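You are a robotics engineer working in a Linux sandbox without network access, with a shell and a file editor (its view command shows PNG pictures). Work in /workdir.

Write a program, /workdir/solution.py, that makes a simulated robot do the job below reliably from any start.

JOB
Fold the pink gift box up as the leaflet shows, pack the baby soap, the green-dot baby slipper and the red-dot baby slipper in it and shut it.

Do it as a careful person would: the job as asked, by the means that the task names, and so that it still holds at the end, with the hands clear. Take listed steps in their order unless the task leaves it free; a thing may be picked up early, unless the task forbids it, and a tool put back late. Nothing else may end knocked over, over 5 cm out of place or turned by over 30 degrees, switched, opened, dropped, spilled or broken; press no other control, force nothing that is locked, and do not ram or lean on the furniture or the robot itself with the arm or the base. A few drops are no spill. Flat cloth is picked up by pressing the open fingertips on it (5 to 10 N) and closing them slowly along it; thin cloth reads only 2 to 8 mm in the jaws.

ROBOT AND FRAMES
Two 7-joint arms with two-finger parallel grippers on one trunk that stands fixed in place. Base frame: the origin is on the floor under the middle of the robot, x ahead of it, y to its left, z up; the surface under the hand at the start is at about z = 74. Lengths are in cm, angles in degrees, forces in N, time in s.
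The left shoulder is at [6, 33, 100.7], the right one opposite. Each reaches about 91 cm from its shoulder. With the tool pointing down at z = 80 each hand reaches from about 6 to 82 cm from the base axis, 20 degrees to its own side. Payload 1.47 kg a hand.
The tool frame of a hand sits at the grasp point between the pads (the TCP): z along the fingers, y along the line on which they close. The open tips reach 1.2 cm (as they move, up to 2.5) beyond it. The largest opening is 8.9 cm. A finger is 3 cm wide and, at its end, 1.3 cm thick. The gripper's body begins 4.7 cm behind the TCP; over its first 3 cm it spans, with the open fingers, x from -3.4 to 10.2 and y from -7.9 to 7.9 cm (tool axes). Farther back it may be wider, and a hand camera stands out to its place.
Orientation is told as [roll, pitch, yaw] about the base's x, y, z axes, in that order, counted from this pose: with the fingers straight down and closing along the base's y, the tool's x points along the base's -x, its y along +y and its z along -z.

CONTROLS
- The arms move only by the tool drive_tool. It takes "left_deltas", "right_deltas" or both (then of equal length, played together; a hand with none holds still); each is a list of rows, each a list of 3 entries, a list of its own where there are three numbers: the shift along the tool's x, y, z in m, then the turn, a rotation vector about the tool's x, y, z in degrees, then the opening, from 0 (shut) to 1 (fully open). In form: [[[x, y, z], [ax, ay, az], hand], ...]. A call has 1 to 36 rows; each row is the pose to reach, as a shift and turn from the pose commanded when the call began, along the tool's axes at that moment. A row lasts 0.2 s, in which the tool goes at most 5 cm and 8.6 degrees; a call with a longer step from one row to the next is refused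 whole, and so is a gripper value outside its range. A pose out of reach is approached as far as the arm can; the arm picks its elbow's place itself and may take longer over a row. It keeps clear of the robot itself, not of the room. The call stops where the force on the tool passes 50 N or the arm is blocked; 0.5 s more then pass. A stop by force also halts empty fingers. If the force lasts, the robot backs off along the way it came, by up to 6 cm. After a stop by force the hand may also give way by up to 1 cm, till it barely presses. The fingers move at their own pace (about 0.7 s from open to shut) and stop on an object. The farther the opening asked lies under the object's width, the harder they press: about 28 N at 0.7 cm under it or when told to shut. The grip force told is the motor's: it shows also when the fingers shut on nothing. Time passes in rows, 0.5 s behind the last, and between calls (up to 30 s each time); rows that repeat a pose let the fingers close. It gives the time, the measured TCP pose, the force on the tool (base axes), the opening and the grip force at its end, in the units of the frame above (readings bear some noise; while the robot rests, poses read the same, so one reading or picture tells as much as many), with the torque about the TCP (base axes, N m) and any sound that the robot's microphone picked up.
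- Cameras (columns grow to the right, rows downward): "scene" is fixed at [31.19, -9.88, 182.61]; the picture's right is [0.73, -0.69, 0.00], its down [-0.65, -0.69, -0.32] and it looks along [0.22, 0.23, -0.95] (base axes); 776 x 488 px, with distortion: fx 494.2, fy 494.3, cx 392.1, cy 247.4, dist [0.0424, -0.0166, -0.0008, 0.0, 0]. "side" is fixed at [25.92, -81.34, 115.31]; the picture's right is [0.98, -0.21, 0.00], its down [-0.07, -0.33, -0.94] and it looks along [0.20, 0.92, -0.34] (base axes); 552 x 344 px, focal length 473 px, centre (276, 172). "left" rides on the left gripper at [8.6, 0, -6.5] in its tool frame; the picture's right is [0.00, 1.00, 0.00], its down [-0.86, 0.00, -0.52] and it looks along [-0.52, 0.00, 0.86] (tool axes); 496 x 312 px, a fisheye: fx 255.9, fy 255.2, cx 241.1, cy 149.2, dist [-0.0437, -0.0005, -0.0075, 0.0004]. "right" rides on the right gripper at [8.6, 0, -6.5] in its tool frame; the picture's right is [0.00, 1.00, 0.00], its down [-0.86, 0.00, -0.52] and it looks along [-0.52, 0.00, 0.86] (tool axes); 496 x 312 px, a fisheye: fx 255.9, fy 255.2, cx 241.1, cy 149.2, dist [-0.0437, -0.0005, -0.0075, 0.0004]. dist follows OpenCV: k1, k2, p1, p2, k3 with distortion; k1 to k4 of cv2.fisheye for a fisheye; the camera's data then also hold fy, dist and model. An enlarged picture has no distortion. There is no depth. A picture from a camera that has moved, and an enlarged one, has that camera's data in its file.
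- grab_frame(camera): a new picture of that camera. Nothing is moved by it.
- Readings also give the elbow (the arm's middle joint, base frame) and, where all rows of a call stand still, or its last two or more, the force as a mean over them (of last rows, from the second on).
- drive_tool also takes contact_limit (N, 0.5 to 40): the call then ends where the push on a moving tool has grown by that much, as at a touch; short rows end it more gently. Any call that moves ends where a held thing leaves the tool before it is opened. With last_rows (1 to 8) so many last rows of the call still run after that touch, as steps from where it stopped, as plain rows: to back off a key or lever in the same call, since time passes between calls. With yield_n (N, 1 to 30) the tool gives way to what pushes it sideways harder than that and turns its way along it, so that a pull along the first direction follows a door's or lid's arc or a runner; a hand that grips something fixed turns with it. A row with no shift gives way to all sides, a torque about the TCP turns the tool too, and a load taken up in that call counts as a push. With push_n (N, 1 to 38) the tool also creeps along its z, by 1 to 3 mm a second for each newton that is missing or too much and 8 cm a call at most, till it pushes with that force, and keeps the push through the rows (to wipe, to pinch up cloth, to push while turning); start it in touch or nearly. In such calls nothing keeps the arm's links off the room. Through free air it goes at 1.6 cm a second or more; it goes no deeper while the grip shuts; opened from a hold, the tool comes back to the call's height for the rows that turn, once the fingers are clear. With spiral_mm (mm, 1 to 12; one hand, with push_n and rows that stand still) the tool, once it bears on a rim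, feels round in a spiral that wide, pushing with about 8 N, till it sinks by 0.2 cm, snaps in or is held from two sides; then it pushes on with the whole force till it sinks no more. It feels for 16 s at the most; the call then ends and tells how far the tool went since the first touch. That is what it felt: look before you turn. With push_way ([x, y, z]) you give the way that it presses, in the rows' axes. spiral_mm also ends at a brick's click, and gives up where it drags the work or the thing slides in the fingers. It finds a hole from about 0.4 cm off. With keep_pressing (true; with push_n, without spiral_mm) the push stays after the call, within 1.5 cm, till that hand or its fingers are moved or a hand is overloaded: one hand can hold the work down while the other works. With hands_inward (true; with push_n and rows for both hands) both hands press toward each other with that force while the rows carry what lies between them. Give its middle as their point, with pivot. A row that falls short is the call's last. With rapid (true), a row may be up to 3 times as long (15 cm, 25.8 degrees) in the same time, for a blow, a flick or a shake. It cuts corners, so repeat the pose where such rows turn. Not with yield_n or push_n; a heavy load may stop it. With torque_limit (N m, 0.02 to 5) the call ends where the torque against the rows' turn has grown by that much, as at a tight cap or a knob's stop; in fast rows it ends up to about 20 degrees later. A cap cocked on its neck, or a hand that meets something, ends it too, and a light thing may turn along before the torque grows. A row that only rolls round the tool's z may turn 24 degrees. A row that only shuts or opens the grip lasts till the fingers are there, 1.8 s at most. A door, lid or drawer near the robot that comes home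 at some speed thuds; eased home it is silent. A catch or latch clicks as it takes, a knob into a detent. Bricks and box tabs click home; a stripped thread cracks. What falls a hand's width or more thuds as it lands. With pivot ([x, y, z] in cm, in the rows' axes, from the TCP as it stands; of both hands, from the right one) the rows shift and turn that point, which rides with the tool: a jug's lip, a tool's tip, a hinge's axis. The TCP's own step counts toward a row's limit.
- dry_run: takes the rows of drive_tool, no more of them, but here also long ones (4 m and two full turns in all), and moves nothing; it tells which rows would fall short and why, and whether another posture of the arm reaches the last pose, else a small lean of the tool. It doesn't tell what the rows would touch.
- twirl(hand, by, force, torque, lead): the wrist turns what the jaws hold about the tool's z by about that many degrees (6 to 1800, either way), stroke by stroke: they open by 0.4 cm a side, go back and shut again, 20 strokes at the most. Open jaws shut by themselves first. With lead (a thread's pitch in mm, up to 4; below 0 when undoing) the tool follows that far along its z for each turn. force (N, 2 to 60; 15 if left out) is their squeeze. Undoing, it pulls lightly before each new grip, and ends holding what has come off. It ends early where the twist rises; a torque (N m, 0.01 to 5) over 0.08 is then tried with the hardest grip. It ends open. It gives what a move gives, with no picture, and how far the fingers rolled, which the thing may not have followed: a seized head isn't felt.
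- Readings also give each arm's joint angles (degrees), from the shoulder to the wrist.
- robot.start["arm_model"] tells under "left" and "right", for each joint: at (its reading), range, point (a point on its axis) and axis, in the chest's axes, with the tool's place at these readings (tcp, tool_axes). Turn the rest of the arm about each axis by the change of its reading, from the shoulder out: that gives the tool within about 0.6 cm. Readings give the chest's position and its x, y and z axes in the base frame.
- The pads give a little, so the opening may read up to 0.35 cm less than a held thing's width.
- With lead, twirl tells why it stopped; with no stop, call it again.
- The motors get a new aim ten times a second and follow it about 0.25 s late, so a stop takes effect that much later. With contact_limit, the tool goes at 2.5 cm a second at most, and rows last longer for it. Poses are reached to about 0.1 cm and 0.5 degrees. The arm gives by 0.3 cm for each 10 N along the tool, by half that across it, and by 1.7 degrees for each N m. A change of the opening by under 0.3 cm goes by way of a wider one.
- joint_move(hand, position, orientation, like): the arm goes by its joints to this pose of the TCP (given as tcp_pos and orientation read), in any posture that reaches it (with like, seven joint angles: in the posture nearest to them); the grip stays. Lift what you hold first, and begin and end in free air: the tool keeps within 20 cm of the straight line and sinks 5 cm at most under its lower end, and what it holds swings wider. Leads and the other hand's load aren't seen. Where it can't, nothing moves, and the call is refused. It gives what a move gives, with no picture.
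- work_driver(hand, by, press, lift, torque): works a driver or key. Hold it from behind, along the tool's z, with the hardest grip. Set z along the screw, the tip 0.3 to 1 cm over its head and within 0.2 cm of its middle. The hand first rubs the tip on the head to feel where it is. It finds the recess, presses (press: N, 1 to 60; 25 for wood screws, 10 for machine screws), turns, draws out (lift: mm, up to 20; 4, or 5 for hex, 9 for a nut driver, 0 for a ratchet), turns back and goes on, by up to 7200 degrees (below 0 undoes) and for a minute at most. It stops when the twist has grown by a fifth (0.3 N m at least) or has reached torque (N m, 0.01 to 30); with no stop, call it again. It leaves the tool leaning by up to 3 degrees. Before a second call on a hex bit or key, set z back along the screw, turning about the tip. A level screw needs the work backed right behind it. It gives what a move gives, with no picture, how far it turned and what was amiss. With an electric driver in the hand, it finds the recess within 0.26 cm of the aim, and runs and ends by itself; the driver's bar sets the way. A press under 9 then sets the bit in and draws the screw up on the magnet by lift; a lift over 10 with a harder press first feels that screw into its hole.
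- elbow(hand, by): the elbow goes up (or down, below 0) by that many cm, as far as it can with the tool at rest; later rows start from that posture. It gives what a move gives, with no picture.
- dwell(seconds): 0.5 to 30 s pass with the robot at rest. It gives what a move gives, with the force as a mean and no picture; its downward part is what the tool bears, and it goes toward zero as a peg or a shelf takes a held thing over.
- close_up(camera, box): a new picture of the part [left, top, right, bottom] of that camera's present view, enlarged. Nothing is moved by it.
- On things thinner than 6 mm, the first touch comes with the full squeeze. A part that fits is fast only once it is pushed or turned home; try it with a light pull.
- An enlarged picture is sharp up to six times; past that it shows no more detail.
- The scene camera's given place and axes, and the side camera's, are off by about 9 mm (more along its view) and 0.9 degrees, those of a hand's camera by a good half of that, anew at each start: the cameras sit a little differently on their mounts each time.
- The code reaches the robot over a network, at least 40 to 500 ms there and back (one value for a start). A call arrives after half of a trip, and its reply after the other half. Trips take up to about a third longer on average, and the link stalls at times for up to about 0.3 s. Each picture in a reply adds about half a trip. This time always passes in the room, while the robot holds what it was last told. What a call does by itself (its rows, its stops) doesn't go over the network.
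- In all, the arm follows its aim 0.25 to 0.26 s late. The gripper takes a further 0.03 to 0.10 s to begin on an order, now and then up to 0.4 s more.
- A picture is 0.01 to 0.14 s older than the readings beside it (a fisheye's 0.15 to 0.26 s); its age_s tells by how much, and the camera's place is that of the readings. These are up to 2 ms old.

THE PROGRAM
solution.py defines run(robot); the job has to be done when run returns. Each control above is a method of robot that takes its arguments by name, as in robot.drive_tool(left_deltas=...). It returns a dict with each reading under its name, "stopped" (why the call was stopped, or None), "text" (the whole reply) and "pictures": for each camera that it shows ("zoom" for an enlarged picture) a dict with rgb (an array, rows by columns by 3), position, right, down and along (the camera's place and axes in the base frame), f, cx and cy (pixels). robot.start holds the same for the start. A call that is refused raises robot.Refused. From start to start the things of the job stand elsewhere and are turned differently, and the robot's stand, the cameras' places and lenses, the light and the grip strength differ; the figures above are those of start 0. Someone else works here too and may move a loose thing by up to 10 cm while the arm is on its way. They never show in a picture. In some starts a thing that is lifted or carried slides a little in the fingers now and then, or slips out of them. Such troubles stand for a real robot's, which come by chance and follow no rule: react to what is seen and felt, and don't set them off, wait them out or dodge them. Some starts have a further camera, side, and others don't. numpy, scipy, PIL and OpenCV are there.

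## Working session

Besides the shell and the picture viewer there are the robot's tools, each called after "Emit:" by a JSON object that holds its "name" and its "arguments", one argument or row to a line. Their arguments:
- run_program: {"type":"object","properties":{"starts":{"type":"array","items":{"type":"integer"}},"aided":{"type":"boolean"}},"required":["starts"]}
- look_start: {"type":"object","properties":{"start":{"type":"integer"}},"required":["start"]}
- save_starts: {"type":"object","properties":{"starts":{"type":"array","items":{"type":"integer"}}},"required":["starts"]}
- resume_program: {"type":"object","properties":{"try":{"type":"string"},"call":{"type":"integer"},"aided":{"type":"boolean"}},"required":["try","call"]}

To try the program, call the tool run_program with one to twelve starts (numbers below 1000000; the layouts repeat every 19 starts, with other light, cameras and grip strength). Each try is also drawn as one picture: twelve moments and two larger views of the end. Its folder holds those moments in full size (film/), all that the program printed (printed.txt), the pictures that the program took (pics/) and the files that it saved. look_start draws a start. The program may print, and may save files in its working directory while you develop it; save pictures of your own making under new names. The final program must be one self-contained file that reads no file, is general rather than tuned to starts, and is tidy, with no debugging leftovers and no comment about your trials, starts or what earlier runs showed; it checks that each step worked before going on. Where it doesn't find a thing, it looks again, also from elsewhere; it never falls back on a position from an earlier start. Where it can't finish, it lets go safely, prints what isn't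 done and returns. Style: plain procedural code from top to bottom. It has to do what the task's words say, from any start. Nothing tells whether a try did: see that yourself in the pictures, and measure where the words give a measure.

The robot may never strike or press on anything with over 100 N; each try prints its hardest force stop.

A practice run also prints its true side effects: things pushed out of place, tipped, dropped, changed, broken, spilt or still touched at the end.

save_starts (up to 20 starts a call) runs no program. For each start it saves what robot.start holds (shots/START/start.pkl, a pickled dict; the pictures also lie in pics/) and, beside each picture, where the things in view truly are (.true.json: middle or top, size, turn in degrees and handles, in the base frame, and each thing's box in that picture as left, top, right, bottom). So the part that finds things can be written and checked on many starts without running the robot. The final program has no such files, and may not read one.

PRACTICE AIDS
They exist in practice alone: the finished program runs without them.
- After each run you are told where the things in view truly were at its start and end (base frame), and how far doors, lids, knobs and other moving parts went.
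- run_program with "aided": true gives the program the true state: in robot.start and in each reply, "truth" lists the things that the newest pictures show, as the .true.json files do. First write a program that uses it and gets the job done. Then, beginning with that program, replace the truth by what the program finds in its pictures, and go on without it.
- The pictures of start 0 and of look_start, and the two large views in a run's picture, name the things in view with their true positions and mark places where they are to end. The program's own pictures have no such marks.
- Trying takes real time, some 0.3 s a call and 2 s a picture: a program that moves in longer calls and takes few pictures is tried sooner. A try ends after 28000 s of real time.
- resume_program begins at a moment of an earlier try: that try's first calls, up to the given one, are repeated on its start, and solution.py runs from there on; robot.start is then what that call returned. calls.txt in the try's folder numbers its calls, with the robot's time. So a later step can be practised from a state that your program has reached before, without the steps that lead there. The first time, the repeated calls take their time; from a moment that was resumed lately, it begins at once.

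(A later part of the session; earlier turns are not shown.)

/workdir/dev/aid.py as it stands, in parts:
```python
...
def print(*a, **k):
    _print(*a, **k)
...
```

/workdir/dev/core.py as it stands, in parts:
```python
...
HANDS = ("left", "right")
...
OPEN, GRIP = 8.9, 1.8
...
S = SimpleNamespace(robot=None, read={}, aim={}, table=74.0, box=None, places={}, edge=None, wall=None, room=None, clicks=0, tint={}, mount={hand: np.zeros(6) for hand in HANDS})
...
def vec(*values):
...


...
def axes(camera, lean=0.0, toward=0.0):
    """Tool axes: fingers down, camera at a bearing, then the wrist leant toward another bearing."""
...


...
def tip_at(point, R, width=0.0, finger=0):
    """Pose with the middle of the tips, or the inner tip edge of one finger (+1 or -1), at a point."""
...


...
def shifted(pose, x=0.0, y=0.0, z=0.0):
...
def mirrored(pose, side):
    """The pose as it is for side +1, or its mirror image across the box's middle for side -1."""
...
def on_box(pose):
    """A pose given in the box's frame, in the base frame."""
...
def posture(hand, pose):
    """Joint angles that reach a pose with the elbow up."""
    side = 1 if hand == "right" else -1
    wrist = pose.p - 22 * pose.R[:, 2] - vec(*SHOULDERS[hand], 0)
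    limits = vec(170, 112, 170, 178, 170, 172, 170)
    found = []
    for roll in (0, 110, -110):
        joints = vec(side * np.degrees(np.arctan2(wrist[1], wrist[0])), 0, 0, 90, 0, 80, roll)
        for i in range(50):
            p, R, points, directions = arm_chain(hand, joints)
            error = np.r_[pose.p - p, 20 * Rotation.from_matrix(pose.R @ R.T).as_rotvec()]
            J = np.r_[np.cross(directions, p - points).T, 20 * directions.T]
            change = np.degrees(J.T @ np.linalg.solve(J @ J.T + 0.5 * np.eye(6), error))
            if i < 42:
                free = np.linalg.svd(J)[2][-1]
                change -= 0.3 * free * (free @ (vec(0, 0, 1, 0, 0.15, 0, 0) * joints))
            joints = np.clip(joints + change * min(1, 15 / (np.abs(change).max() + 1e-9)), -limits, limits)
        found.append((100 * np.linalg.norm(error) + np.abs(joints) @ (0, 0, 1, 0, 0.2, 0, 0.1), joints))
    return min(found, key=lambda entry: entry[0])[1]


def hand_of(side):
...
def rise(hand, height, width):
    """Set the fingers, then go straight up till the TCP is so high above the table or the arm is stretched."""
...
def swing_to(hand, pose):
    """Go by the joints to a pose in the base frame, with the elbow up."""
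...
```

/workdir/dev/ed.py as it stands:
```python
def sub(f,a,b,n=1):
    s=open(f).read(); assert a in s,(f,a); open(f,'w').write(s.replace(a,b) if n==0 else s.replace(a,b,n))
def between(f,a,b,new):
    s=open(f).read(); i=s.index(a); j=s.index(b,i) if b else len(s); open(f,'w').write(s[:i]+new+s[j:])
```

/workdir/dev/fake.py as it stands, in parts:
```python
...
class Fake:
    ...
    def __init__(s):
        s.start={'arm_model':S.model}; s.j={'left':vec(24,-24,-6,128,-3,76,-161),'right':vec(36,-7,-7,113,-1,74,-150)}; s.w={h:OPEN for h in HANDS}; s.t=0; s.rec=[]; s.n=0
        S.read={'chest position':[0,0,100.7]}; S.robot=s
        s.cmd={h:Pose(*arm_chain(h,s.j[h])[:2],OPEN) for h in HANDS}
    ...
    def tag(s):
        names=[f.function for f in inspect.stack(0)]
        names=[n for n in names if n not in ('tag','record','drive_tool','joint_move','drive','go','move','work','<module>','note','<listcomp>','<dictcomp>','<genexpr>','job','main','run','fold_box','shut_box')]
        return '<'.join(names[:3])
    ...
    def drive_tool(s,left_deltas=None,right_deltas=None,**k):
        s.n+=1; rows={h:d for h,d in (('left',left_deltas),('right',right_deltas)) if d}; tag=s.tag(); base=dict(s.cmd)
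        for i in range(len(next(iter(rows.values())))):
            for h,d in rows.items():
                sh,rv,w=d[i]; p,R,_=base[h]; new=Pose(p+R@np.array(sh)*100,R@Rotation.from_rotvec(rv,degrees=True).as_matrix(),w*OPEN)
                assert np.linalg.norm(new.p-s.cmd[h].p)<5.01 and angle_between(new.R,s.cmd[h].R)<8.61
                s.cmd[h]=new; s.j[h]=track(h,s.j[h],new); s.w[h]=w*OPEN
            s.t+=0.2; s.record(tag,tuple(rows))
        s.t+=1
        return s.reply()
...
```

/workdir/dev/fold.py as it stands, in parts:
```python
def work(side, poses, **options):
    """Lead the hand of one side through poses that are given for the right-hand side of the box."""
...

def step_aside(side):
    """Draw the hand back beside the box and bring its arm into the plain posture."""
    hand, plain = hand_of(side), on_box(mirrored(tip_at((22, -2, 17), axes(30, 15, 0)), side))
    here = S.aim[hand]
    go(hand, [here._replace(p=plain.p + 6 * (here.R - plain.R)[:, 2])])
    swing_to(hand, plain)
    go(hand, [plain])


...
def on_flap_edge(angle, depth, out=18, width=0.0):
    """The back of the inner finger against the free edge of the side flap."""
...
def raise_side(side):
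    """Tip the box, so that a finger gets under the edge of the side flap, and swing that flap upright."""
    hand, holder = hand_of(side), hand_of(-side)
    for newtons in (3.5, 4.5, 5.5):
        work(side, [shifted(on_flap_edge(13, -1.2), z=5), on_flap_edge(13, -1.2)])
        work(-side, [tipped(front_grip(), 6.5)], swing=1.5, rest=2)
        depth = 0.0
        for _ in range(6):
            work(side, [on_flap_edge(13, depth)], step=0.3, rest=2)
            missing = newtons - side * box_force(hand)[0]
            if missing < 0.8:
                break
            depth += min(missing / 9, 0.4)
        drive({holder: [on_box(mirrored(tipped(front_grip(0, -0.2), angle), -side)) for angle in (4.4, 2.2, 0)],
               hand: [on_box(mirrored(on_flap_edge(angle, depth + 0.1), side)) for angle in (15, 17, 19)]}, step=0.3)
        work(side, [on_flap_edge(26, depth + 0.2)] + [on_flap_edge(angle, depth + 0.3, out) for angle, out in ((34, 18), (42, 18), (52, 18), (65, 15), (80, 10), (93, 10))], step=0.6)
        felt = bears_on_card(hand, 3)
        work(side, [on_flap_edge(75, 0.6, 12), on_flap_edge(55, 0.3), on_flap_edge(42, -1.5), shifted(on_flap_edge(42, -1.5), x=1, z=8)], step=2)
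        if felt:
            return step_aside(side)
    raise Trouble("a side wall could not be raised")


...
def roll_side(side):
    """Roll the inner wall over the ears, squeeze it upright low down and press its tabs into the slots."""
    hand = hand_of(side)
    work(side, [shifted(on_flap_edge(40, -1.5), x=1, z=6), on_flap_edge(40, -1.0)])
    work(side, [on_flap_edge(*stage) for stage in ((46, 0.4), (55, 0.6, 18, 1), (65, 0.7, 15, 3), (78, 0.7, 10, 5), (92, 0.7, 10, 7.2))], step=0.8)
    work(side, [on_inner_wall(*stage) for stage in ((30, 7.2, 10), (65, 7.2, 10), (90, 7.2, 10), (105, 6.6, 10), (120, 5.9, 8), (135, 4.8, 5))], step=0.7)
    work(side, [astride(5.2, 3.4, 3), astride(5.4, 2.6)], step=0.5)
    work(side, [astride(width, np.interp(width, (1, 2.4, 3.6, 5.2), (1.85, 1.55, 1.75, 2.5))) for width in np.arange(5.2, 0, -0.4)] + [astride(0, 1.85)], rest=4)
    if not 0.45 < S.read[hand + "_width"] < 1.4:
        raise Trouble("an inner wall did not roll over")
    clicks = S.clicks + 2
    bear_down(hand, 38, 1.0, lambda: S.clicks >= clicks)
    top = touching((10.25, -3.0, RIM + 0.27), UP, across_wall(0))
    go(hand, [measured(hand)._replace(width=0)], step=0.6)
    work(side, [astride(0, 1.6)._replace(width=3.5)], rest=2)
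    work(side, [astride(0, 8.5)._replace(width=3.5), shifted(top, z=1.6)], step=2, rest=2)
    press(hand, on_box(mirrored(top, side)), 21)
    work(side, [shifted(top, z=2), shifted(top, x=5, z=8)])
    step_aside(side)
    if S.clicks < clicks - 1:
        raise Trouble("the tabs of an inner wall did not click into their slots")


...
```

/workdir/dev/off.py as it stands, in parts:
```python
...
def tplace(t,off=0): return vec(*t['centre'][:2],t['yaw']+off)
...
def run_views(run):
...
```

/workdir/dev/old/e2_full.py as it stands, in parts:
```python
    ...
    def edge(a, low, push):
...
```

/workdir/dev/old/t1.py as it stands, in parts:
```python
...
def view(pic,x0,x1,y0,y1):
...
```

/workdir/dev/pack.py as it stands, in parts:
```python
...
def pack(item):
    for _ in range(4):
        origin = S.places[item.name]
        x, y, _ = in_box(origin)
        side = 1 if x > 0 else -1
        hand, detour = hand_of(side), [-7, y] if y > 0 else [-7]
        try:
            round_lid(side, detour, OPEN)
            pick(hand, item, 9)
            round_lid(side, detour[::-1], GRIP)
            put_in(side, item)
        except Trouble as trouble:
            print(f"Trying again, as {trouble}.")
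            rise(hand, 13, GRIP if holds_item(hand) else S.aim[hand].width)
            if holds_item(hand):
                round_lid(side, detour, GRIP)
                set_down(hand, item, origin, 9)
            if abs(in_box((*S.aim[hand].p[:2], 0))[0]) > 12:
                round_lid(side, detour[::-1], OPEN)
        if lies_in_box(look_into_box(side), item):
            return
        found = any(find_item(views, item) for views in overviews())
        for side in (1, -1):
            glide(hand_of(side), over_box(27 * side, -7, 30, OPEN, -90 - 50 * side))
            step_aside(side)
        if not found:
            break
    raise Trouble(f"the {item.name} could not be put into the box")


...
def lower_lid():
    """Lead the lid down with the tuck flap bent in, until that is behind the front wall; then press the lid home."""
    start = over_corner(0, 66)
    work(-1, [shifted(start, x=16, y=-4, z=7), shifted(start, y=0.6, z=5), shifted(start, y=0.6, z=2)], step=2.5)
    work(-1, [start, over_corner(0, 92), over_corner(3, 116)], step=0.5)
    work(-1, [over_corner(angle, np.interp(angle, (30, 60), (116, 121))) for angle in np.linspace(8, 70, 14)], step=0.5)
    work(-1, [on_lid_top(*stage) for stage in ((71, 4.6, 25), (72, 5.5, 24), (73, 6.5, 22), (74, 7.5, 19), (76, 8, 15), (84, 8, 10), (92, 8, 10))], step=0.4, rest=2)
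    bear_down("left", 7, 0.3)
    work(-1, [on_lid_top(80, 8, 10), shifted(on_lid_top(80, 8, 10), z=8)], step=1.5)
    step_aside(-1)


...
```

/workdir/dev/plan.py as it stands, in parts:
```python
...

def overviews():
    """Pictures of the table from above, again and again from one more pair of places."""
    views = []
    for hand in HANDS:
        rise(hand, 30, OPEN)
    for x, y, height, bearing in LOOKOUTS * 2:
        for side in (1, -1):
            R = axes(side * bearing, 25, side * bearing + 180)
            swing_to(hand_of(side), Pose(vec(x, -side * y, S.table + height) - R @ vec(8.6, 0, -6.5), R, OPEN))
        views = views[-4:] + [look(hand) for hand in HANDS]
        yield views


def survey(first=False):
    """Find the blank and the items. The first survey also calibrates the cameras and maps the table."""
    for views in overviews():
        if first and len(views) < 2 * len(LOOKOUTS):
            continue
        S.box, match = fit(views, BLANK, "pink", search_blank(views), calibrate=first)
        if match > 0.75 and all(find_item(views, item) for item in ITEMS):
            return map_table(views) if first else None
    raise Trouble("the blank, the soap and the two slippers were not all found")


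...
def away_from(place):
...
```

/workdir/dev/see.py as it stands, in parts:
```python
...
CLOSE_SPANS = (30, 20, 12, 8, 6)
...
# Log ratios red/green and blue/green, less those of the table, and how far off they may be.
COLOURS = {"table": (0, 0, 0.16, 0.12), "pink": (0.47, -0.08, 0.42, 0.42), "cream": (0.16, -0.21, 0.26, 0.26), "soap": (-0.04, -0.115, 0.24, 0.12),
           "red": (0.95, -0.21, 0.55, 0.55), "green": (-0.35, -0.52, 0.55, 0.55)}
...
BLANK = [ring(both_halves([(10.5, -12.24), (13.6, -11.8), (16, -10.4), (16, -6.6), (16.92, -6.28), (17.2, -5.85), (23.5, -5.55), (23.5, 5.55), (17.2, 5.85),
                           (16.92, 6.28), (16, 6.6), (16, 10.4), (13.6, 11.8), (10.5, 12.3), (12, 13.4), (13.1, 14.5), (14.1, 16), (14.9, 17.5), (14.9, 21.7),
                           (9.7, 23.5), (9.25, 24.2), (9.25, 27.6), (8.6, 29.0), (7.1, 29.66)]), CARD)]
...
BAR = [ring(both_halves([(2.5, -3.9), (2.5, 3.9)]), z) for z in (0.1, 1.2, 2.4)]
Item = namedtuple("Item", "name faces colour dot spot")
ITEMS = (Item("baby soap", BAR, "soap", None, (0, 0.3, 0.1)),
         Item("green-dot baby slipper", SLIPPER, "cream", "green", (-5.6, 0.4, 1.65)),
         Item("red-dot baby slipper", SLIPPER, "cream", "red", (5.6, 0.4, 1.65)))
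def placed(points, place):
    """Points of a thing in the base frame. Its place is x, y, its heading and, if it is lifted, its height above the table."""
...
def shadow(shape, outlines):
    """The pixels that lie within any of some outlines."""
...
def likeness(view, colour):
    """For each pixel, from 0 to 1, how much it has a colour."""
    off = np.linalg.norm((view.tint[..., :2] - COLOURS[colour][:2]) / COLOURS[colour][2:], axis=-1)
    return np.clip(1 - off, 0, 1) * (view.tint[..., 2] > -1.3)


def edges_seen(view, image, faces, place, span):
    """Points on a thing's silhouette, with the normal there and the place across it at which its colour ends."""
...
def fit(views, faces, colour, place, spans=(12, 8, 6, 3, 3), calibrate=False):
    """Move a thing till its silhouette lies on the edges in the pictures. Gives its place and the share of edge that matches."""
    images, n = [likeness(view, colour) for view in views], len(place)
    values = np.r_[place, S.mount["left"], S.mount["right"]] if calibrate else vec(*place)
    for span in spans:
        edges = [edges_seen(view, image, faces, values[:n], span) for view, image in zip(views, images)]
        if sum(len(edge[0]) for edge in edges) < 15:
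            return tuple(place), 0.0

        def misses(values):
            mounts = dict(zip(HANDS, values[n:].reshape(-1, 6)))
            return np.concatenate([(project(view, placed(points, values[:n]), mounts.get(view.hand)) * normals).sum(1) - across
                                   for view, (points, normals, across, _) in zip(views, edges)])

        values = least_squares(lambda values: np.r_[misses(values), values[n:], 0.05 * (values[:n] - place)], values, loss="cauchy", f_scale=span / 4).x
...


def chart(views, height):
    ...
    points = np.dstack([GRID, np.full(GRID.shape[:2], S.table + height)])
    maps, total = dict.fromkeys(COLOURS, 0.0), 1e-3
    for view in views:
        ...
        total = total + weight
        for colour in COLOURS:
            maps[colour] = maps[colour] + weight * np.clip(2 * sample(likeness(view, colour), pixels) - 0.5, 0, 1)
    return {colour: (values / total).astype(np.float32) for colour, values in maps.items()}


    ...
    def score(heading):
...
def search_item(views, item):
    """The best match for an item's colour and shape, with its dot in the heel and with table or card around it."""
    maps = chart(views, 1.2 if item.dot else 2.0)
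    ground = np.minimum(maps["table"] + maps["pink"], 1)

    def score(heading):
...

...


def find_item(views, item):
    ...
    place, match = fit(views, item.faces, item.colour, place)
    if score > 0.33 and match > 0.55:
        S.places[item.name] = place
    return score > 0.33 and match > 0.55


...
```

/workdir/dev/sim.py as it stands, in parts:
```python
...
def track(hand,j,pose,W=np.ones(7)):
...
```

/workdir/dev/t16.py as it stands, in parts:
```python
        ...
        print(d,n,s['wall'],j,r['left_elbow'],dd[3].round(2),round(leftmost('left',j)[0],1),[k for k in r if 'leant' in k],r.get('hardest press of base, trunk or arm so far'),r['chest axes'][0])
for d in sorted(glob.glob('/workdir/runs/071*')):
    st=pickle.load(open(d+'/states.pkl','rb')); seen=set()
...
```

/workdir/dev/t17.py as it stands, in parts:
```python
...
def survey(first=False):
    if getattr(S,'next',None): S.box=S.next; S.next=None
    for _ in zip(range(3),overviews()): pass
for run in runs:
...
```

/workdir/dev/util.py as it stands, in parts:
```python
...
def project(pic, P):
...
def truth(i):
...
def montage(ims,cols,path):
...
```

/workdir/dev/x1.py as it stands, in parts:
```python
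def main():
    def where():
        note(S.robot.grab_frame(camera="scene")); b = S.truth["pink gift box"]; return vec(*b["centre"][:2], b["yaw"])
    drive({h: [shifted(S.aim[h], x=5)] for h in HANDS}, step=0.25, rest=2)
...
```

View /workdir/v.png

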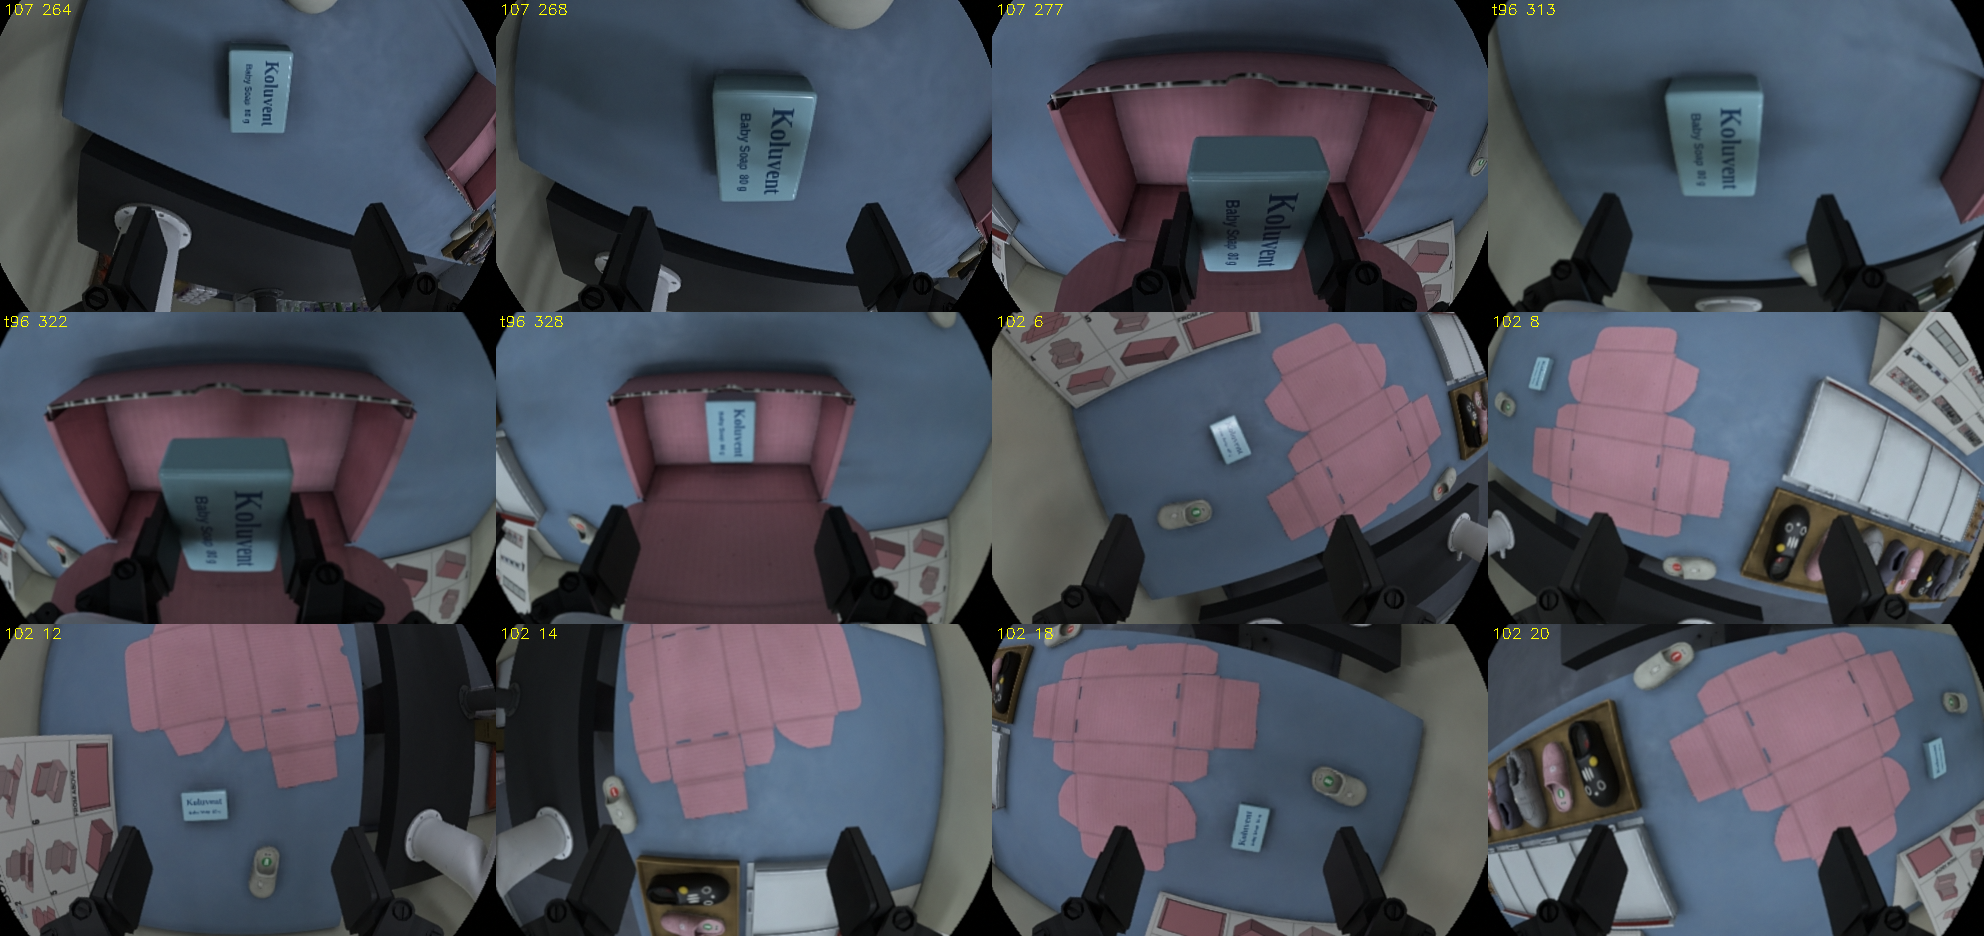

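```bash
cd /workdir/dev; cat > t19.py <<'E'
from off import *
for d in sorted(glob.glob('/workdir/runs/071*')):
    run=d.split('/')[-1]; V=run_views(run); out=[]
    for v in V:
        t=v.truth.get('baby soap')
        if not t: continue
        S.mount=v.mount; pl=(*tplace(t,90),t['centre'][2]-1.2-74)
        m=shadow(v.view.clear.shape,[project(v.view,placed(f,pl)) for f in BAR]); m=cv2.erode(m,np.ones((5,5),np.uint8))&v.view.clear
        if m.sum()<1500: continue
        sm=cv2.blur(v.view.tint,(5,5)); px=sm[m>0]; px=px[px[:,2]>np.percentile(px[:,2],35)]
        a=sm[v.view.clear&(sm[...,2]>-0.8)]; b=a[:,1]-a[:,0]; tab=np.median(a[b>np.percentile(b,93)-0.12],axis=0)
        out.append(f"#{v.n} z{pl[3]:.0f} s{np.median(px,axis=0).round(2)} t{tab[:2].round(2)}".replace('  ',' ').replace('[ ','['))
    print(run[-3:],' '.join(out[:5]))
E
python3 t19.py
```

```text
101 #23 z0 s[-0.03 -0.09 0.57] t[0. -0.] #27 z0 s[-0.05 -0.1  0.55] t[0.01 -0.01] #37 z0 s[-0.07 -0.08 0.45] t[-0.01 0. ] #41 z0 s[-0.05 -0.07 0.49] t[-0.01 0. ] #332 z0 s[-0.06 -0.09 0.44] t[-0. -0.]
102 
103 #23 z0 s[-0.08 -0.1  0.4 ] t[-0.01 -0. ] #27 z0 s[-0.08 -0.09 0.26] t[-0.01 -0. ] #269 z0 s[-0.07 -0.09 0.34] t[-0. 0.] #273 z0 s[-0.07 -0.09 0.25] t[0. 0.] #283 z8 s[-0.08 -0.08 -0.2 ] t[-0. 0.]
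107 #23 z0 s[-0.08 -0.09 0.27] t[-0.01 -0. ] #27 z0 s[-0.08 -0.09 0.12] t[-0.01 -0.01] #37 z0 s[-0.08 -0.08 0.32] t[-0. -0.] #264 z0 s[-0.08 -0.09 0.3 ] t[-0.01 0. ] #268 z0 s[-0.08 -0.09 0.1 ] t[-0.01 -0. ]
108 #23 z0 s[-0.07 -0.09 0.24] t[-0. -0.] #27 z0 s[-0.07 -0.09 0.21] t[-0. -0.] #251 z0 s[-0.06 -0.09 0.3 ] t[-0. 0.] #255 z0 s[-0.06 -0.09 0.27] t[0. 0.] #265 z8 s[-0.08 -0.08 -0.16] t[-0. 0.]
110 #23 z0 s[-0.07 -0.1  0.41] t[-0. -0.] #27 z0 s[-0.07 -0.1  0.33] t[-0. -0.] #37 z0 s[-0.06 -0.09 0.5 ] t[-0. -0.] #41 z0 s[-0.1 -0.08 0.11] t[-0.  -0.01] #75 z0 s[-0.05 -0.1  0.16] t[0. -0.]
112 #23 z0 s[-0.07 -0.11 0.31] t[0. -0.] #27 z0 s[-0.06 -0.11 0.21] t[0.01 -0.01] #388 z0 s[-0.06 -0.1  0.42] t[-0.01 -0. ] #392 z0 s[-0.07 -0.1  0.39] t[-0.01 -0. ] #401 z8 s[-0.07 -0.08 -0.03] t[-0. -0.]
t95 #27 z0 s[-0.04 -0.09 0.42] t[-0. -0.] #263 z0 s[-0.08 -0.09 0.34] t[-0.01 -0. ] #267 z0 s[-0.08 -0.09 0.3 ] t[-0.01 0. ] #277 z8 s[-0.08 -0.08 -0.09] t[-0.01 0. ] #283 z0 s[-0.07 -0.06 0.47] t[-0.01 0.01]
t96 #23 z0 s[-0.06 -0.09 0.41] t[-0.01 -0. ] #27 z0 s[-0.07 -0.1  0.26] t[-0.01 -0. ] #52 z0 s[-0.06 -0.09 0.46] t[-0. -0.] #56 z0 s[-0.07 -0.09 0.36] t[-0.01 -0. ] #309 z0 s[-0.08 -0.09 0.37] t[-0. 0.]
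t97 
t98 #23 z0 s[-0.04 -0.09 0.53] t[-0. 0.] #27 z0 s[-0.03 -0.09 0.53] t[-0. -0.] #326 z0 s[-0.06 -0.09 0.39] t[0.  -0.01] #330 z0 s[-0.06 -0.09 0.15] t[0.01 -0.01] #340 z8 s[-0.07 -0.1 -0.33] t[-0.01 0. ]
t99 #23 z0 s[-0.07 -0.09 0.35] t[-0.01 -0. ] #27 z0 s[-0.07 -0.1  0.26] t[-0.01 -0. ] #264 z0 s[-0.08 -0.09 0.37] t[-0.01 0. ] #268 z0 s[-0.07 -0.1  0.2 ] t[-0.01 -0. ] #278 z7 s[-0.07 -0.09 -0.15] t[-0.01 0. ]
```

```bash
cd /workdir/dev; cat > t20.py <<'E'
from off import *
ims=[]
for run,n in (('071_start107',277),('071_start96',322),('071_start107',323)):
    v=next(v for v in run_views(run) if v.n==n); S.mount=v.mount; S.box=v.box
    t=v.truth['baby soap']; print(t, S.box)
    held=placed(vec(0,-2,0),S.box); place=(*held[:2],S.box[2],8)
    im=likeness(v.view,'soap')
    for k in range(1,6):
        print(k,[len(e) if i<3 else e for i,e in enumerate(edges_seen(v.view,im,BAR,place,CLOSE_SPANS[k-1]))][::3],fit([v.view],BAR,'soap',place,CLOSE_SPANS[:k]))
    o=np.dstack([im*255,im*255,v.view.clear*100]).astype(np.uint8).copy()
    for f in BAR: cv2.polylines(o,[project(v.view,placed(f,place)).astype(np.int32)],True,(255,0,0))
    ims.append(o)
montage(ims,3,'/workdir/v.png')
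E
python3 t20.py
```

```text
{'name': 'baby soap', 'centre': [45.0, -0.4, 83.3], 'size': [7.8, 5.0, 2.4], 'yaw': 0.0, 'tilt': 0, 'foot_top_z': [82.1, 84.5]} (np.float64(47.0), np.float64(-0.5), -90)
1 [14, np.int64(18)] ((np.float64(45.0), np.float64(-0.5000000000000004), -90, 8), 0.0)
2 [15, np.int64(19)] ((np.float64(45.0), np.float64(-0.5000000000000004), -90, 8), 0.0)
3 [24, np.int64(28)] ((np.float64(45.0), np.float64(-0.5000000000000004), -90, 8), 0.0)
4 [24, np.int64(29)] ((np.float64(45.0), np.float64(-0.5000000000000004), -90, 8), 0.0)
5 [24, np.int64(31)] ((np.float64(45.0), np.float64(-0.5000000000000004), -90, 8), 0.0)
{'name': 'baby soap', 'centre': [44.9, -0.6, 83.3], 'size': [7.8, 5.0, 2.4], 'yaw': 0.0, 'tilt': 0, 'foot_top_z': [82.1, 84.5]} (np.float64(47.0), np.float64(-0.5), -90)
1 [20, np.int64(22)] ((np.float64(45.28727180213032), np.float64(-0.6377777700544299), np.float64(-90.77350626904888), np.float64(7.91769463462782)), np.float64(0.9090909090909091))
2 [30, np.int64(32)] ((np.float64(45.41391067748051), np.float64(-0.6118817176130478), np.float64(-91.16152440014636), np.float64(7.711667426305996)), np.float64(0.90625))
3 [32, np.int64(34)] ((np.float64(45.40611052490315), np.float64(-0.6231954164044615), np.float64(-90.87146400805103), np.float64(7.7058625953872815)), np.float64(0.9090909090909091))
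4 [30, np.int64(34)] ((np.float64(45.43457734658502), np.float64(-0.6127096532100109), np.float64(-90.36581978062053), np.float64(7.672101055145057)), np.float64(0.8571428571428571))
5 [29, np.int64(34)] ((np.float64(45.441408668375665), np.float64(-0.6127908689798823), np.float64(-90.13560906144887), np.float64(7.659145236444391)), np.float64(0.8611111111111112))
{'name': 'baby soap', 'centre': [44.5, -0.5, 83.3], 'size': [7.8, 5.0, 2.4], 'yaw': 0.0, 'tilt': 0, 'foot_top_z': [82.1, 84.5]} (np.float64(46.49843428215685), np.float64(-0.5330998319492801), np.float64(-89.80216436501206))
1 [12, np.int64(20)] ((np.float64(44.498446204547456), np.float64(-0.5400055846436935), np.float64(-89.80216436501206), 8), 0.0)
2 [13, np.int64(21)] ((np.float64(44.498446204547456), np.float64(-0.5400055846436935), np.float64(-89.80216436501206), 8), 0.0)
3 [22, np.int64(30)] ((np.float64(44.498446204547456), np.float64(-0.5400055846436935), np.float64(-89.80216436501206), 8), 0.0)
4 [23, np.int64(33)] ((np.float64(44.498446204547456), np.float64(-0.5400055846436935), np.float64(-89.80216436501206), 8), 0.0)
5 [25, np.int64(35)] ((np.float64(44.498446204547456), np.float64(-0.5400055846436935), np.float64(-89.80216436501206), 8), 0.0)
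```

View /workdir/v.png

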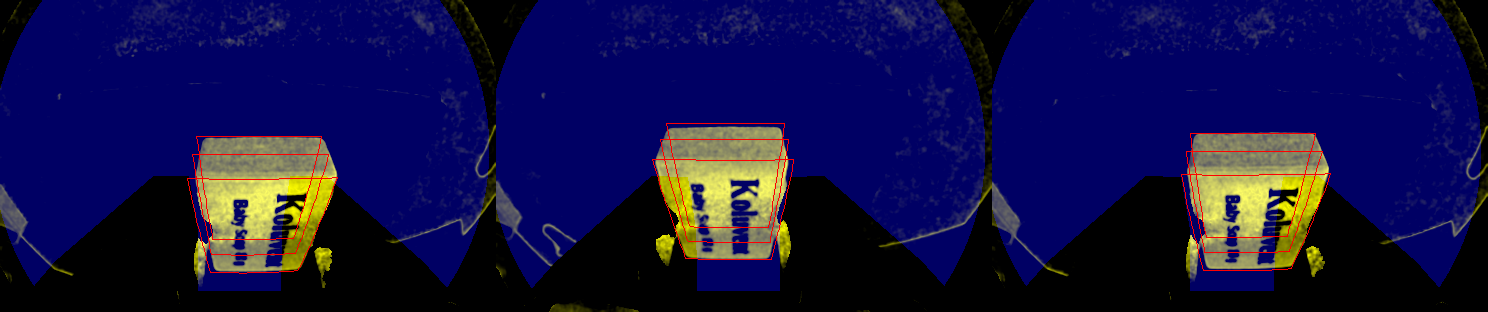

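```bash
cd /workdir/dev; python3 - <<'E'
from ed import *
sub('see.py','''        if sum(len(edge[0]) for edge in edges) < 15:
            return tuple(place), 0.0
''','''        if sum(len(edge[0]) for edge in edges) < 12:
            if span > spans[-1]:
                continue
            return tuple(place), 0.0
''')
sub('see.py','"soap": (-0.04, -0.115, 0.24, 0.12)','"soap": (-0.06, -0.105, 0.22, 0.11)')
E
cat > t21.py <<'E'
from off import *
import off
_bp=off.best_place
res=[]
for d in sorted(glob.glob('/workdir/runs/'+sys.argv[1]+'*'))[int(sys.argv[2])::2]:
    run=d.split('/')[-1]; V=run_views(run); line=run[-3:]
    S.box,q=fit([v.view for v in V[:6]],BLANK,'pink',tplace(V[5].truth['pink gift box']),calibrate=True)
    for sel,name in ((V[:2],'A'),(V[:6],'ABC')):
        views=[v.view for v in sel]; line+=f" |{name}"
        for it in ITEMS:
            T=tplace(V[5].truth[it.name],0 if it.dot else 90); near=away_from(T)<7; r=[]
            for mask in (near,~near):
                off.best_place=lambda score,h:_bp(lambda a:score(a)*mask,h)
                pl,sc=search_item(views,it); pl,m=fit(views,it.faces,it.colour,pl); r.append((sc,m))
            line+=f" {r[0][0]:.2f}/{r[0][1]:.2f}({r[1][0]:.2f}/{r[1][1]:.2f})".replace('0.','.')
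    print(line,flush=True)
E
python3 t21.py 071 0 > /tmp/a.txt & python3 t21.py 071 1; wait; cat /tmp/a.txt
```

```text
102 |A .61/.93(.07/.17) .93/1.00(.00/.96) .23/.82(.02/.33) |ABC .67/.93(.08/.16) .93/1.00(.01/.91) .23/.84(.03/.41)
107 |A .71/.94(.08/.11) .89/.97(.01/.39) .68/.93(.05/.43) |ABC .71/.89(.07/.11) .90/.97(.00/.94) .70/.93(.07/.37)
110 |A .73/.82(.09/.13) .67/.99(.00/.26) .73/.99(.01/.32) |ABC .73/.76(.09/.10) .82/.99(.01/.96) .77/.99(.04/.35)
t95 |A .74/.79(.10/.12) .64/.94(.00/.16) .89/.98(.05/.44) |ABC .74/.74(.09/.14) .79/.97(.00/.65) .91/1.00(.05/.50)
t97 |A .72/.66(.07/.15) .83/1.00(.00/.17) .63/1.00(.18/.44) |ABC .71/.67(.07/.25) .90/1.00(.00/.17) .75/.99(.18/.47)
t99 |A .73/.94(.09/.10) .64/.98(.00/.28) .79/.96(.17/.45) |ABC .69/.92(.09/.11) .44/.99(.00/.00) .78/.97(.17/.45)
101 |A .72/.99(.09/.30) .68/1.00(.00/.28) .47/1.00(.02/.34) |ABC .70/.83(.09/.23) .84/.99(.01/.33) .56/.98(.05/.43)
103 |A .69/.94(.10/.11) .91/.98(.02/.16) .66/.92(.02/.20) |ABC .59/.87(.07/.11) .93/.97(.01/.12) .68/.94(.02/.28)
108 |A .57/.85(.07/.11) .69/1.00(.00/.36) .61/.99(.00/.57) |ABC .64/.88(.07/.13) .83/.99(.01/.31) .64/.99(.00/.50)
112 |A .14/.00(.10/.00) .91/1.00(.01/.16) .86/.97(.03/.38) |ABC .56/.86(.12/.09) .92/.98(.00/.93) .89/.94(.06/.28)
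t96 |A .72/.95(.09/.19) .14/.99(.00/.43) .54/1.00(.02/.61) |ABC .74/.97(.09/.14) .38/1.00(.00/.18) .58/1.00(.02/.49)
t98 |A .69/.85(.07/.10) .75/.99(.00/.41) .60/.89(.22/.54) |ABC .69/.85(.07/.09) .78/1.00(.01/.91) .67/.92(.21/.40)
```

```bash
cd /workdir/dev; python3 - <<'E'
from ed import *
sub('see.py','''    if score > 0.33 and match > 0.55:
        S.places[item.name] = place
    return score > 0.33 and match > 0.55
''','''    found = score * match ** 3 > 0.08
    if found:
        S.places[item.name] = place
    return found
''')
sub('see.py','''    off = np.linalg.norm((view.tint[..., :2] - COLOURS[colour][:2]) / COLOURS[colour][2:], axis=-1)
    return np.clip(1 - off, 0, 1) * (view.tint[..., 2] > -1.3)
''','''    if colour == "shade":
        return np.clip(-view.tint[..., 2], 0, 1)
    off = np.linalg.norm((view.tint[..., :2] - COLOURS[colour][:2]) / COLOURS[colour][2:], axis=-1)
    return np.clip(1 - off, 0, 1) * (view.tint[..., 2] > -1.3)
''')
sub('see.py','maps, total = dict.fromkeys(COLOURS, 0.0), 1e-3','maps, total = dict.fromkeys([*COLOURS, "shade"], 0.0), 1e-3')
sub('see.py','''        for colour in COLOURS:
            maps[colour]''','''        for colour in maps:
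            maps[colour]''')
sub('see.py','np.minimum(maps["table"] + maps["pink"], 1)','np.minimum(maps["table"] + maps["pink"] + maps["shade"], 1)')
sub('see.py','with table or card around it','with table, card or shade around it')
E
python3 t21.py 071 0 > /tmp/a.txt & python3 t21.py 071 1; wait; cat /tmp/a.txt
```

```text
102 |A .61/.93(.07/.16) .93/1.00(.00/.96) .55/.82(.08/.41) |ABC .67/.93(.08/.16) .93/1.00(.01/.91) .56/.86(.09/.36)
107 |A .72/.94(.08/.11) .90/.97(.01/.39) .69/.93(.05/.41) |ABC .72/.89(.08/.11) .91/.97(.00/.94) .73/.93(.07/.37)
110 |A .73/.82(.09/.13) .67/.99(.00/.26) .73/.99(.01/.32) |ABC .74/.76(.09/.10) .83/.99(.01/.96) .78/.99(.04/.35)
t95 |A .74/.79(.10/.12) .65/.94(.00/.16) .90/.98(.20/.40) |ABC .74/.74(.09/.14) .80/.97(.01/.60) .91/1.00(.14/.31)
t97 |A .72/.66(.07/.15) .84/1.00(.02/.17) .64/1.00(.22/.29) |ABC .71/.67(.07/.25) .90/1.00(.02/.17) .75/.99(.20/.47)
t99 |A .73/.94(.09/.10) .64/.98(.00/.00) .85/.96(.18/.45) |ABC .69/.92(.09/.11) .44/.99(.00/.28) .85/.97(.18/.45)
101 |A .72/.99(.09/.30) .72/1.00(.00/.28) .48/1.00(.24/.42) |ABC .73/.83(.09/.23) .87/.99(.01/.33) .56/.98(.15/.34)
103 |A .69/.94(.10/.11) .92/.98(.02/.16) .75/.92(.03/1.00) |ABC .59/.87(.07/.11) .95/.97(.03/.44) .77/.94(.03/.31)
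108 |A .57/.85(.07/.11) .81/1.00(.01/.36) .61/.99(.01/.55) |ABC .65/.88(.07/.13) .91/.99(.02/.31) .65/.99(.02/.44)
112 |A .14/.00(.10/.00) .92/1.00(.01/.27) .87/.97(.05/.35) |ABC .57/.86(.12/.09) .93/.98(.02/.36) .90/.94(.12/.39)
t96 |A .72/.95(.09/.19) .20/.99(.00/.18) .54/1.00(.02/.61) |ABC .74/.97(.10/.14) .50/1.00(.00/.17) .59/1.00(.02/.49)
t98 |A .70/.85(.07/.10) .75/.99(.00/.38) .61/.89(.31/.30) |ABC .70/.85(.07/.09) .78/1.00(.01/.38) .69/.92(.22/.40)
```

```bash
cd /workdir/dev; python3 - <<'E'
from ed import *
sub('core.py','''                change -= 0.3 * free * (free @ (vec(0, 0, 1, 0, 0.15, 0, 0) * joints))
''','''                change -= 0.3 * free * (free[2] * (joints[2] - np.clip(-1.3 * joints[1], 0, 25)) + 0.15 * free[4] * joints[4])
''')
sub('core.py','"""Joint angles that reach a pose with the elbow up."""','"""Joint angles that reach a pose with the elbow up and, where it lies behind the shoulder, drawn inward."""')
sub('fold.py','''    work(side, [shifted(top, z=2), shifted(top, x=5, z=8)])
''','''    work(side, [shifted(top, z=2), shifted(top, x=5, z=3), tip_at((23, -1, 10), axes(90))])
''')
sub('plan.py','''def overviews():
    """Pictures of the table from above, again and again from one more pair of places."""
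    views = []
    for hand in HANDS:
        rise(hand, 30, OPEN)
''','''def overviews(clearance):
    """Pictures of the table from above, again and again from one more pair of places."""
    views = []
    for hand in HANDS:
        rise(hand, clearance, OPEN)
''')
sub('plan.py','for views in overviews():','for views in overviews(12):')
sub('pack.py','for views in overviews())','for views in overviews(27))')
sub('t17.py','overviews()','overviews(12)')
E
python3 t17.py 071_start96 071_start98 > /tmp/a.txt & python3 t17.py 071_start103 071_start112; wait; cat /tmp/a.txt
```

```text
071_start103 wall 49.5 edge 25.0 [ 47.   0. -90.] {'bab': [62, 30, 60], 'gre': [49, 33, -63], 'red': [32, -34, -94]} t 776
     swing_to<overviews<survey* | wall 1.6 elbow
     rise<overviews<survey | wall 1.4 elbow
     slide_blank<lay_out | wall 1.4 elbow
     crease<crease_walls | lim 4 r7
     swing_to<pick<pack* | wall 2.5 neck0
     crease<fold_wing | wall 0.9 elbow
     lower_lid | lim -1 l7
071_start112 wall 59.0 edge 20.0 [ 47.    9.5 -90. ] {'bab': [47, 49, 165], 'gre': [56, 41, 60], 'red': [70, -21, 120]} t 795
     lift_walls | lim 3 r7
     prise_front<lift_walls | lim 3 r7
     crease<crease_walls | lim -1 r7
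     pick<pack | wall 2.0 neck0
071_start96 wall 49.0 edge 20.0 [ 47.   -0.5 -90. ] {'bab': [54, 32, 60], 'gre': [26, 22, 124], 'red': [70, -30, 120]} t 798
     crease<crease_walls | lim 4 r7
     hold_lid | wall 2.4 elbow
     glide<round_lid<look_into_box | wall 1.8 elbow
     step_aside<look_into_box<pack | wall 2.3 elbow
     crease<fold_wing | wall 0.7 elbow
     lower_lid | lim -2 l7
  UNREACH swing_to<slide_blank<lay_out* [70.8  18.06 96.89]
  UNREACH swing_to<pick<pack* [73.82 30.34 90.37]
  UNREACH swing_to<pick<pack* [73.82 30.34 90.37]
071_start98 wall 59.0 edge 35.0 [ 47.    9.5 -90. ] {'bab': [74, 30, 101], 'gre': [56, 41, 60], 'red': [52, -25, 81]} t 871
     prise_front<lift_walls | lim 8 r7
     crease<crease_walls | lim 2 r7
     glide<round_lid<pack | lim -108 l4, j4 -111 l
     swing_to<pick<pack* | j4 17 l
     pick<pack | lim 4 l4, j4 1 l
     glide<put_in<pack | lim -108 l4, j4 -111 l
     put_in<pack | lim -88 l4, j4 -91 l
     rise<release<put_in | lim -86 l4, j4 -89 l
     glide<look_into_box<pack | lim -87 l4, j4 -90 l
     glide<round_lid<look_into_box | lim -105 l4, j4 -108 l
     step_aside<look_into_box<pack | lim -100 l4, j4 -103 l
     swing_to<step_aside<look_into_box* | lim -71 l4, j4 -74 l
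```

```bash
cd /workdir/dev; grep -n "clip(-1.3" core.py; grep -n "overviews" *.py | grep -v "^t\|old"; python3 - <<'E'
from ed import *
sub('core.py','''                change -= 0.3 * free * (free[2] * (joints[2] - np.clip(-1.3 * joints[1], 0, 25)) + 0.15 * free[4] * joints[4])
''','''                inward = np.clip(-2.5 * joints[1] - 30, 0, 25) if hand == "left" else 0
                change -= 0.3 * free * (free[2] * (joints[2] - inward) + 0.15 * free[4] * joints[4])
''')
sub('core.py','"""Joint angles that reach a pose with the elbow up and, where it lies behind the shoulder, drawn inward."""','"""Joint angles that reach a pose with the elbow up. Where the left elbow lies far back, it is drawn in from the wall."""')
sub('fold.py','''def step_aside(side):''','''def swing(side, pose):
    swing_to(hand_of(side), on_box(mirrored(pose, side)))


def step_aside(side):''')
sub('fold.py','''    for newtons in (3.5, 4.5, 5.5):
        work(side, [shifted(on_flap_edge(13, -1.2), z=5), on_flap_edge(13, -1.2)])
''','''    swing(side, shifted(on_flap_edge(13, -1.2), z=11))
    for newtons in (3.5, 4.5, 5.5):
        work(side, [shifted(on_flap_edge(13, -1.2), z=5), on_flap_edge(13, -1.2)])
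''')
sub('fold.py','''    work(side, [shifted(on_flap_edge(40, -1.5), x=1, z=6), on_flap_edge(40, -1.0)])
''','''    swing(side, shifted(on_flap_edge(40, -1.5), x=2, z=8))
    work(side, [shifted(on_flap_edge(40, -1.5), x=1, z=6), on_flap_edge(40, -1.0)])
''')
sub('pack.py','''    work(-1, [shifted(start, x=16, y=-4, z=7), shifted(start, y=0.6, z=5), shifted(start, y=0.6, z=2)], step=2.5)
''','''    work(-1, [shifted(start, x=18, y=-4, z=7)])
    swing(-1, shifted(start, x=9, y=-1, z=10))
    work(-1, [shifted(start, y=0.6, z=5), shifted(start, y=0.6, z=2)], step=2.5)
''')
sub('fake.py',"""s.cmd[h]=new; s.j[h]=track(h,s.j[h],new); s.w[h]=w*OPEN""","""s.cmd[h]=new; old=s.j[h]; s.j[h]=track(h,s.j[h],new); s.w[h]=w*OPEN
                if s.j[h][3]<25 or np.abs(s.j[h]-old).max()>200: print('  STRETCH',tag,h,new.p.round(),s.j[h].round()); s.j[h]=old
                s.fast[tag]=max(s.fast.get(tag,0),np.abs(s.j[h]-old).max())""")
sub('fake.py',"s.t=0; s.rec=[]","s.t=0; s.fast={}; s.rec=[]")
sub('fake.py',"""        names=[f.function for f in inspect.stack(0)]
""","""        names=[]; f=sys._getframe()
        while f: names.append(f.f_code.co_name); f=f.f_back
""")
sub('t17.py',"        if bad:","        if S.robot.fast.get(k,0)>22: bad.append(f'fast {S.robot.fast[k]:.0f}')\n        if bad:")
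E
python3 t17.py 071_start96 071_start97 > /tmp/a.txt & python3 t17.py 071_start103 071_start112; wait; cat /tmp/a.txt
```

```text
207:                change -= 0.3 * free * (free[2] * (joints[2] - np.clip(-1.3 * joints[1], 0, 25)) + 0.15 * free[4] * joints[4])
pack.py:83:        found = any(find_item(views, item) for views in overviews(27))
plan.py:10:def overviews(clearance):
plan.py:25:    for views in overviews(12):
071_start103 wall 49.5 edge 25.0 [ 47.   0. -90.] {'bab': [62, 30, 60], 'gre': [49, 33, -63], 'red': [32, -34, -94]} t 785
     swing_to<overviews<survey* | wall 1.6 elbow
     rise<overviews<survey | wall 1.4 elbow
     slide_blank<lay_out | wall 1.4 elbow
     roll_side | fast 26
     glide<round_lid<pack | wall 0.5 elbow
     swing_to<pick<pack* | wall 2.5 neck0
     lower_lid | lim 2 l7
     step_aside<lower_lid | wall 2.0 elbow
     swing_to<step_aside<lower_lid* | wall 2.2 elbow
071_start112 wall 59.0 edge 20.0 [ 47.    9.5 -90. ] {'bab': [47, 49, 165], 'gre': [56, 41, 60], 'red': [70, -21, 120]} t 805
     crease<fold_ears | fast 26
     raise_side | fast 38
     roll_side | fast 43
     pick<pack | wall 2.1 neck0
071_start96 wall 49.0 edge 20.0 [ 47.   -0.5 -90. ] {'bab': [54, 32, 60], 'gre': [26, 22, 124], 'red': [70, -30, 120]} t 808
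     roll_side | fast 25
     glide<round_lid<pack | wall 0.1 elbow
     swing_to<pick<pack* | wall 0.2 elbow
     glide<round_lid<look_into_box | wall 1.8 elbow
     step_aside<look_into_box<pack | wall 2.3 elbow
     lower_lid | lim 2 l7
     step_aside<lower_lid | wall 1.5 elbow
     swing_to<step_aside<lower_lid* | wall 1.7 elbow
071_start97 wall 54.0 edge 40.0 [ 47.5   5.5 -90. ] {'bab': [64, 41, 61], 'gre': [51, 42, -11], 'red': [59, -25, -82]} t 735
     crease<fold_ears | fast 23
     raise_side | fast 28
     roll_side | fast 31
     lower_lid | lim 6 l7
```

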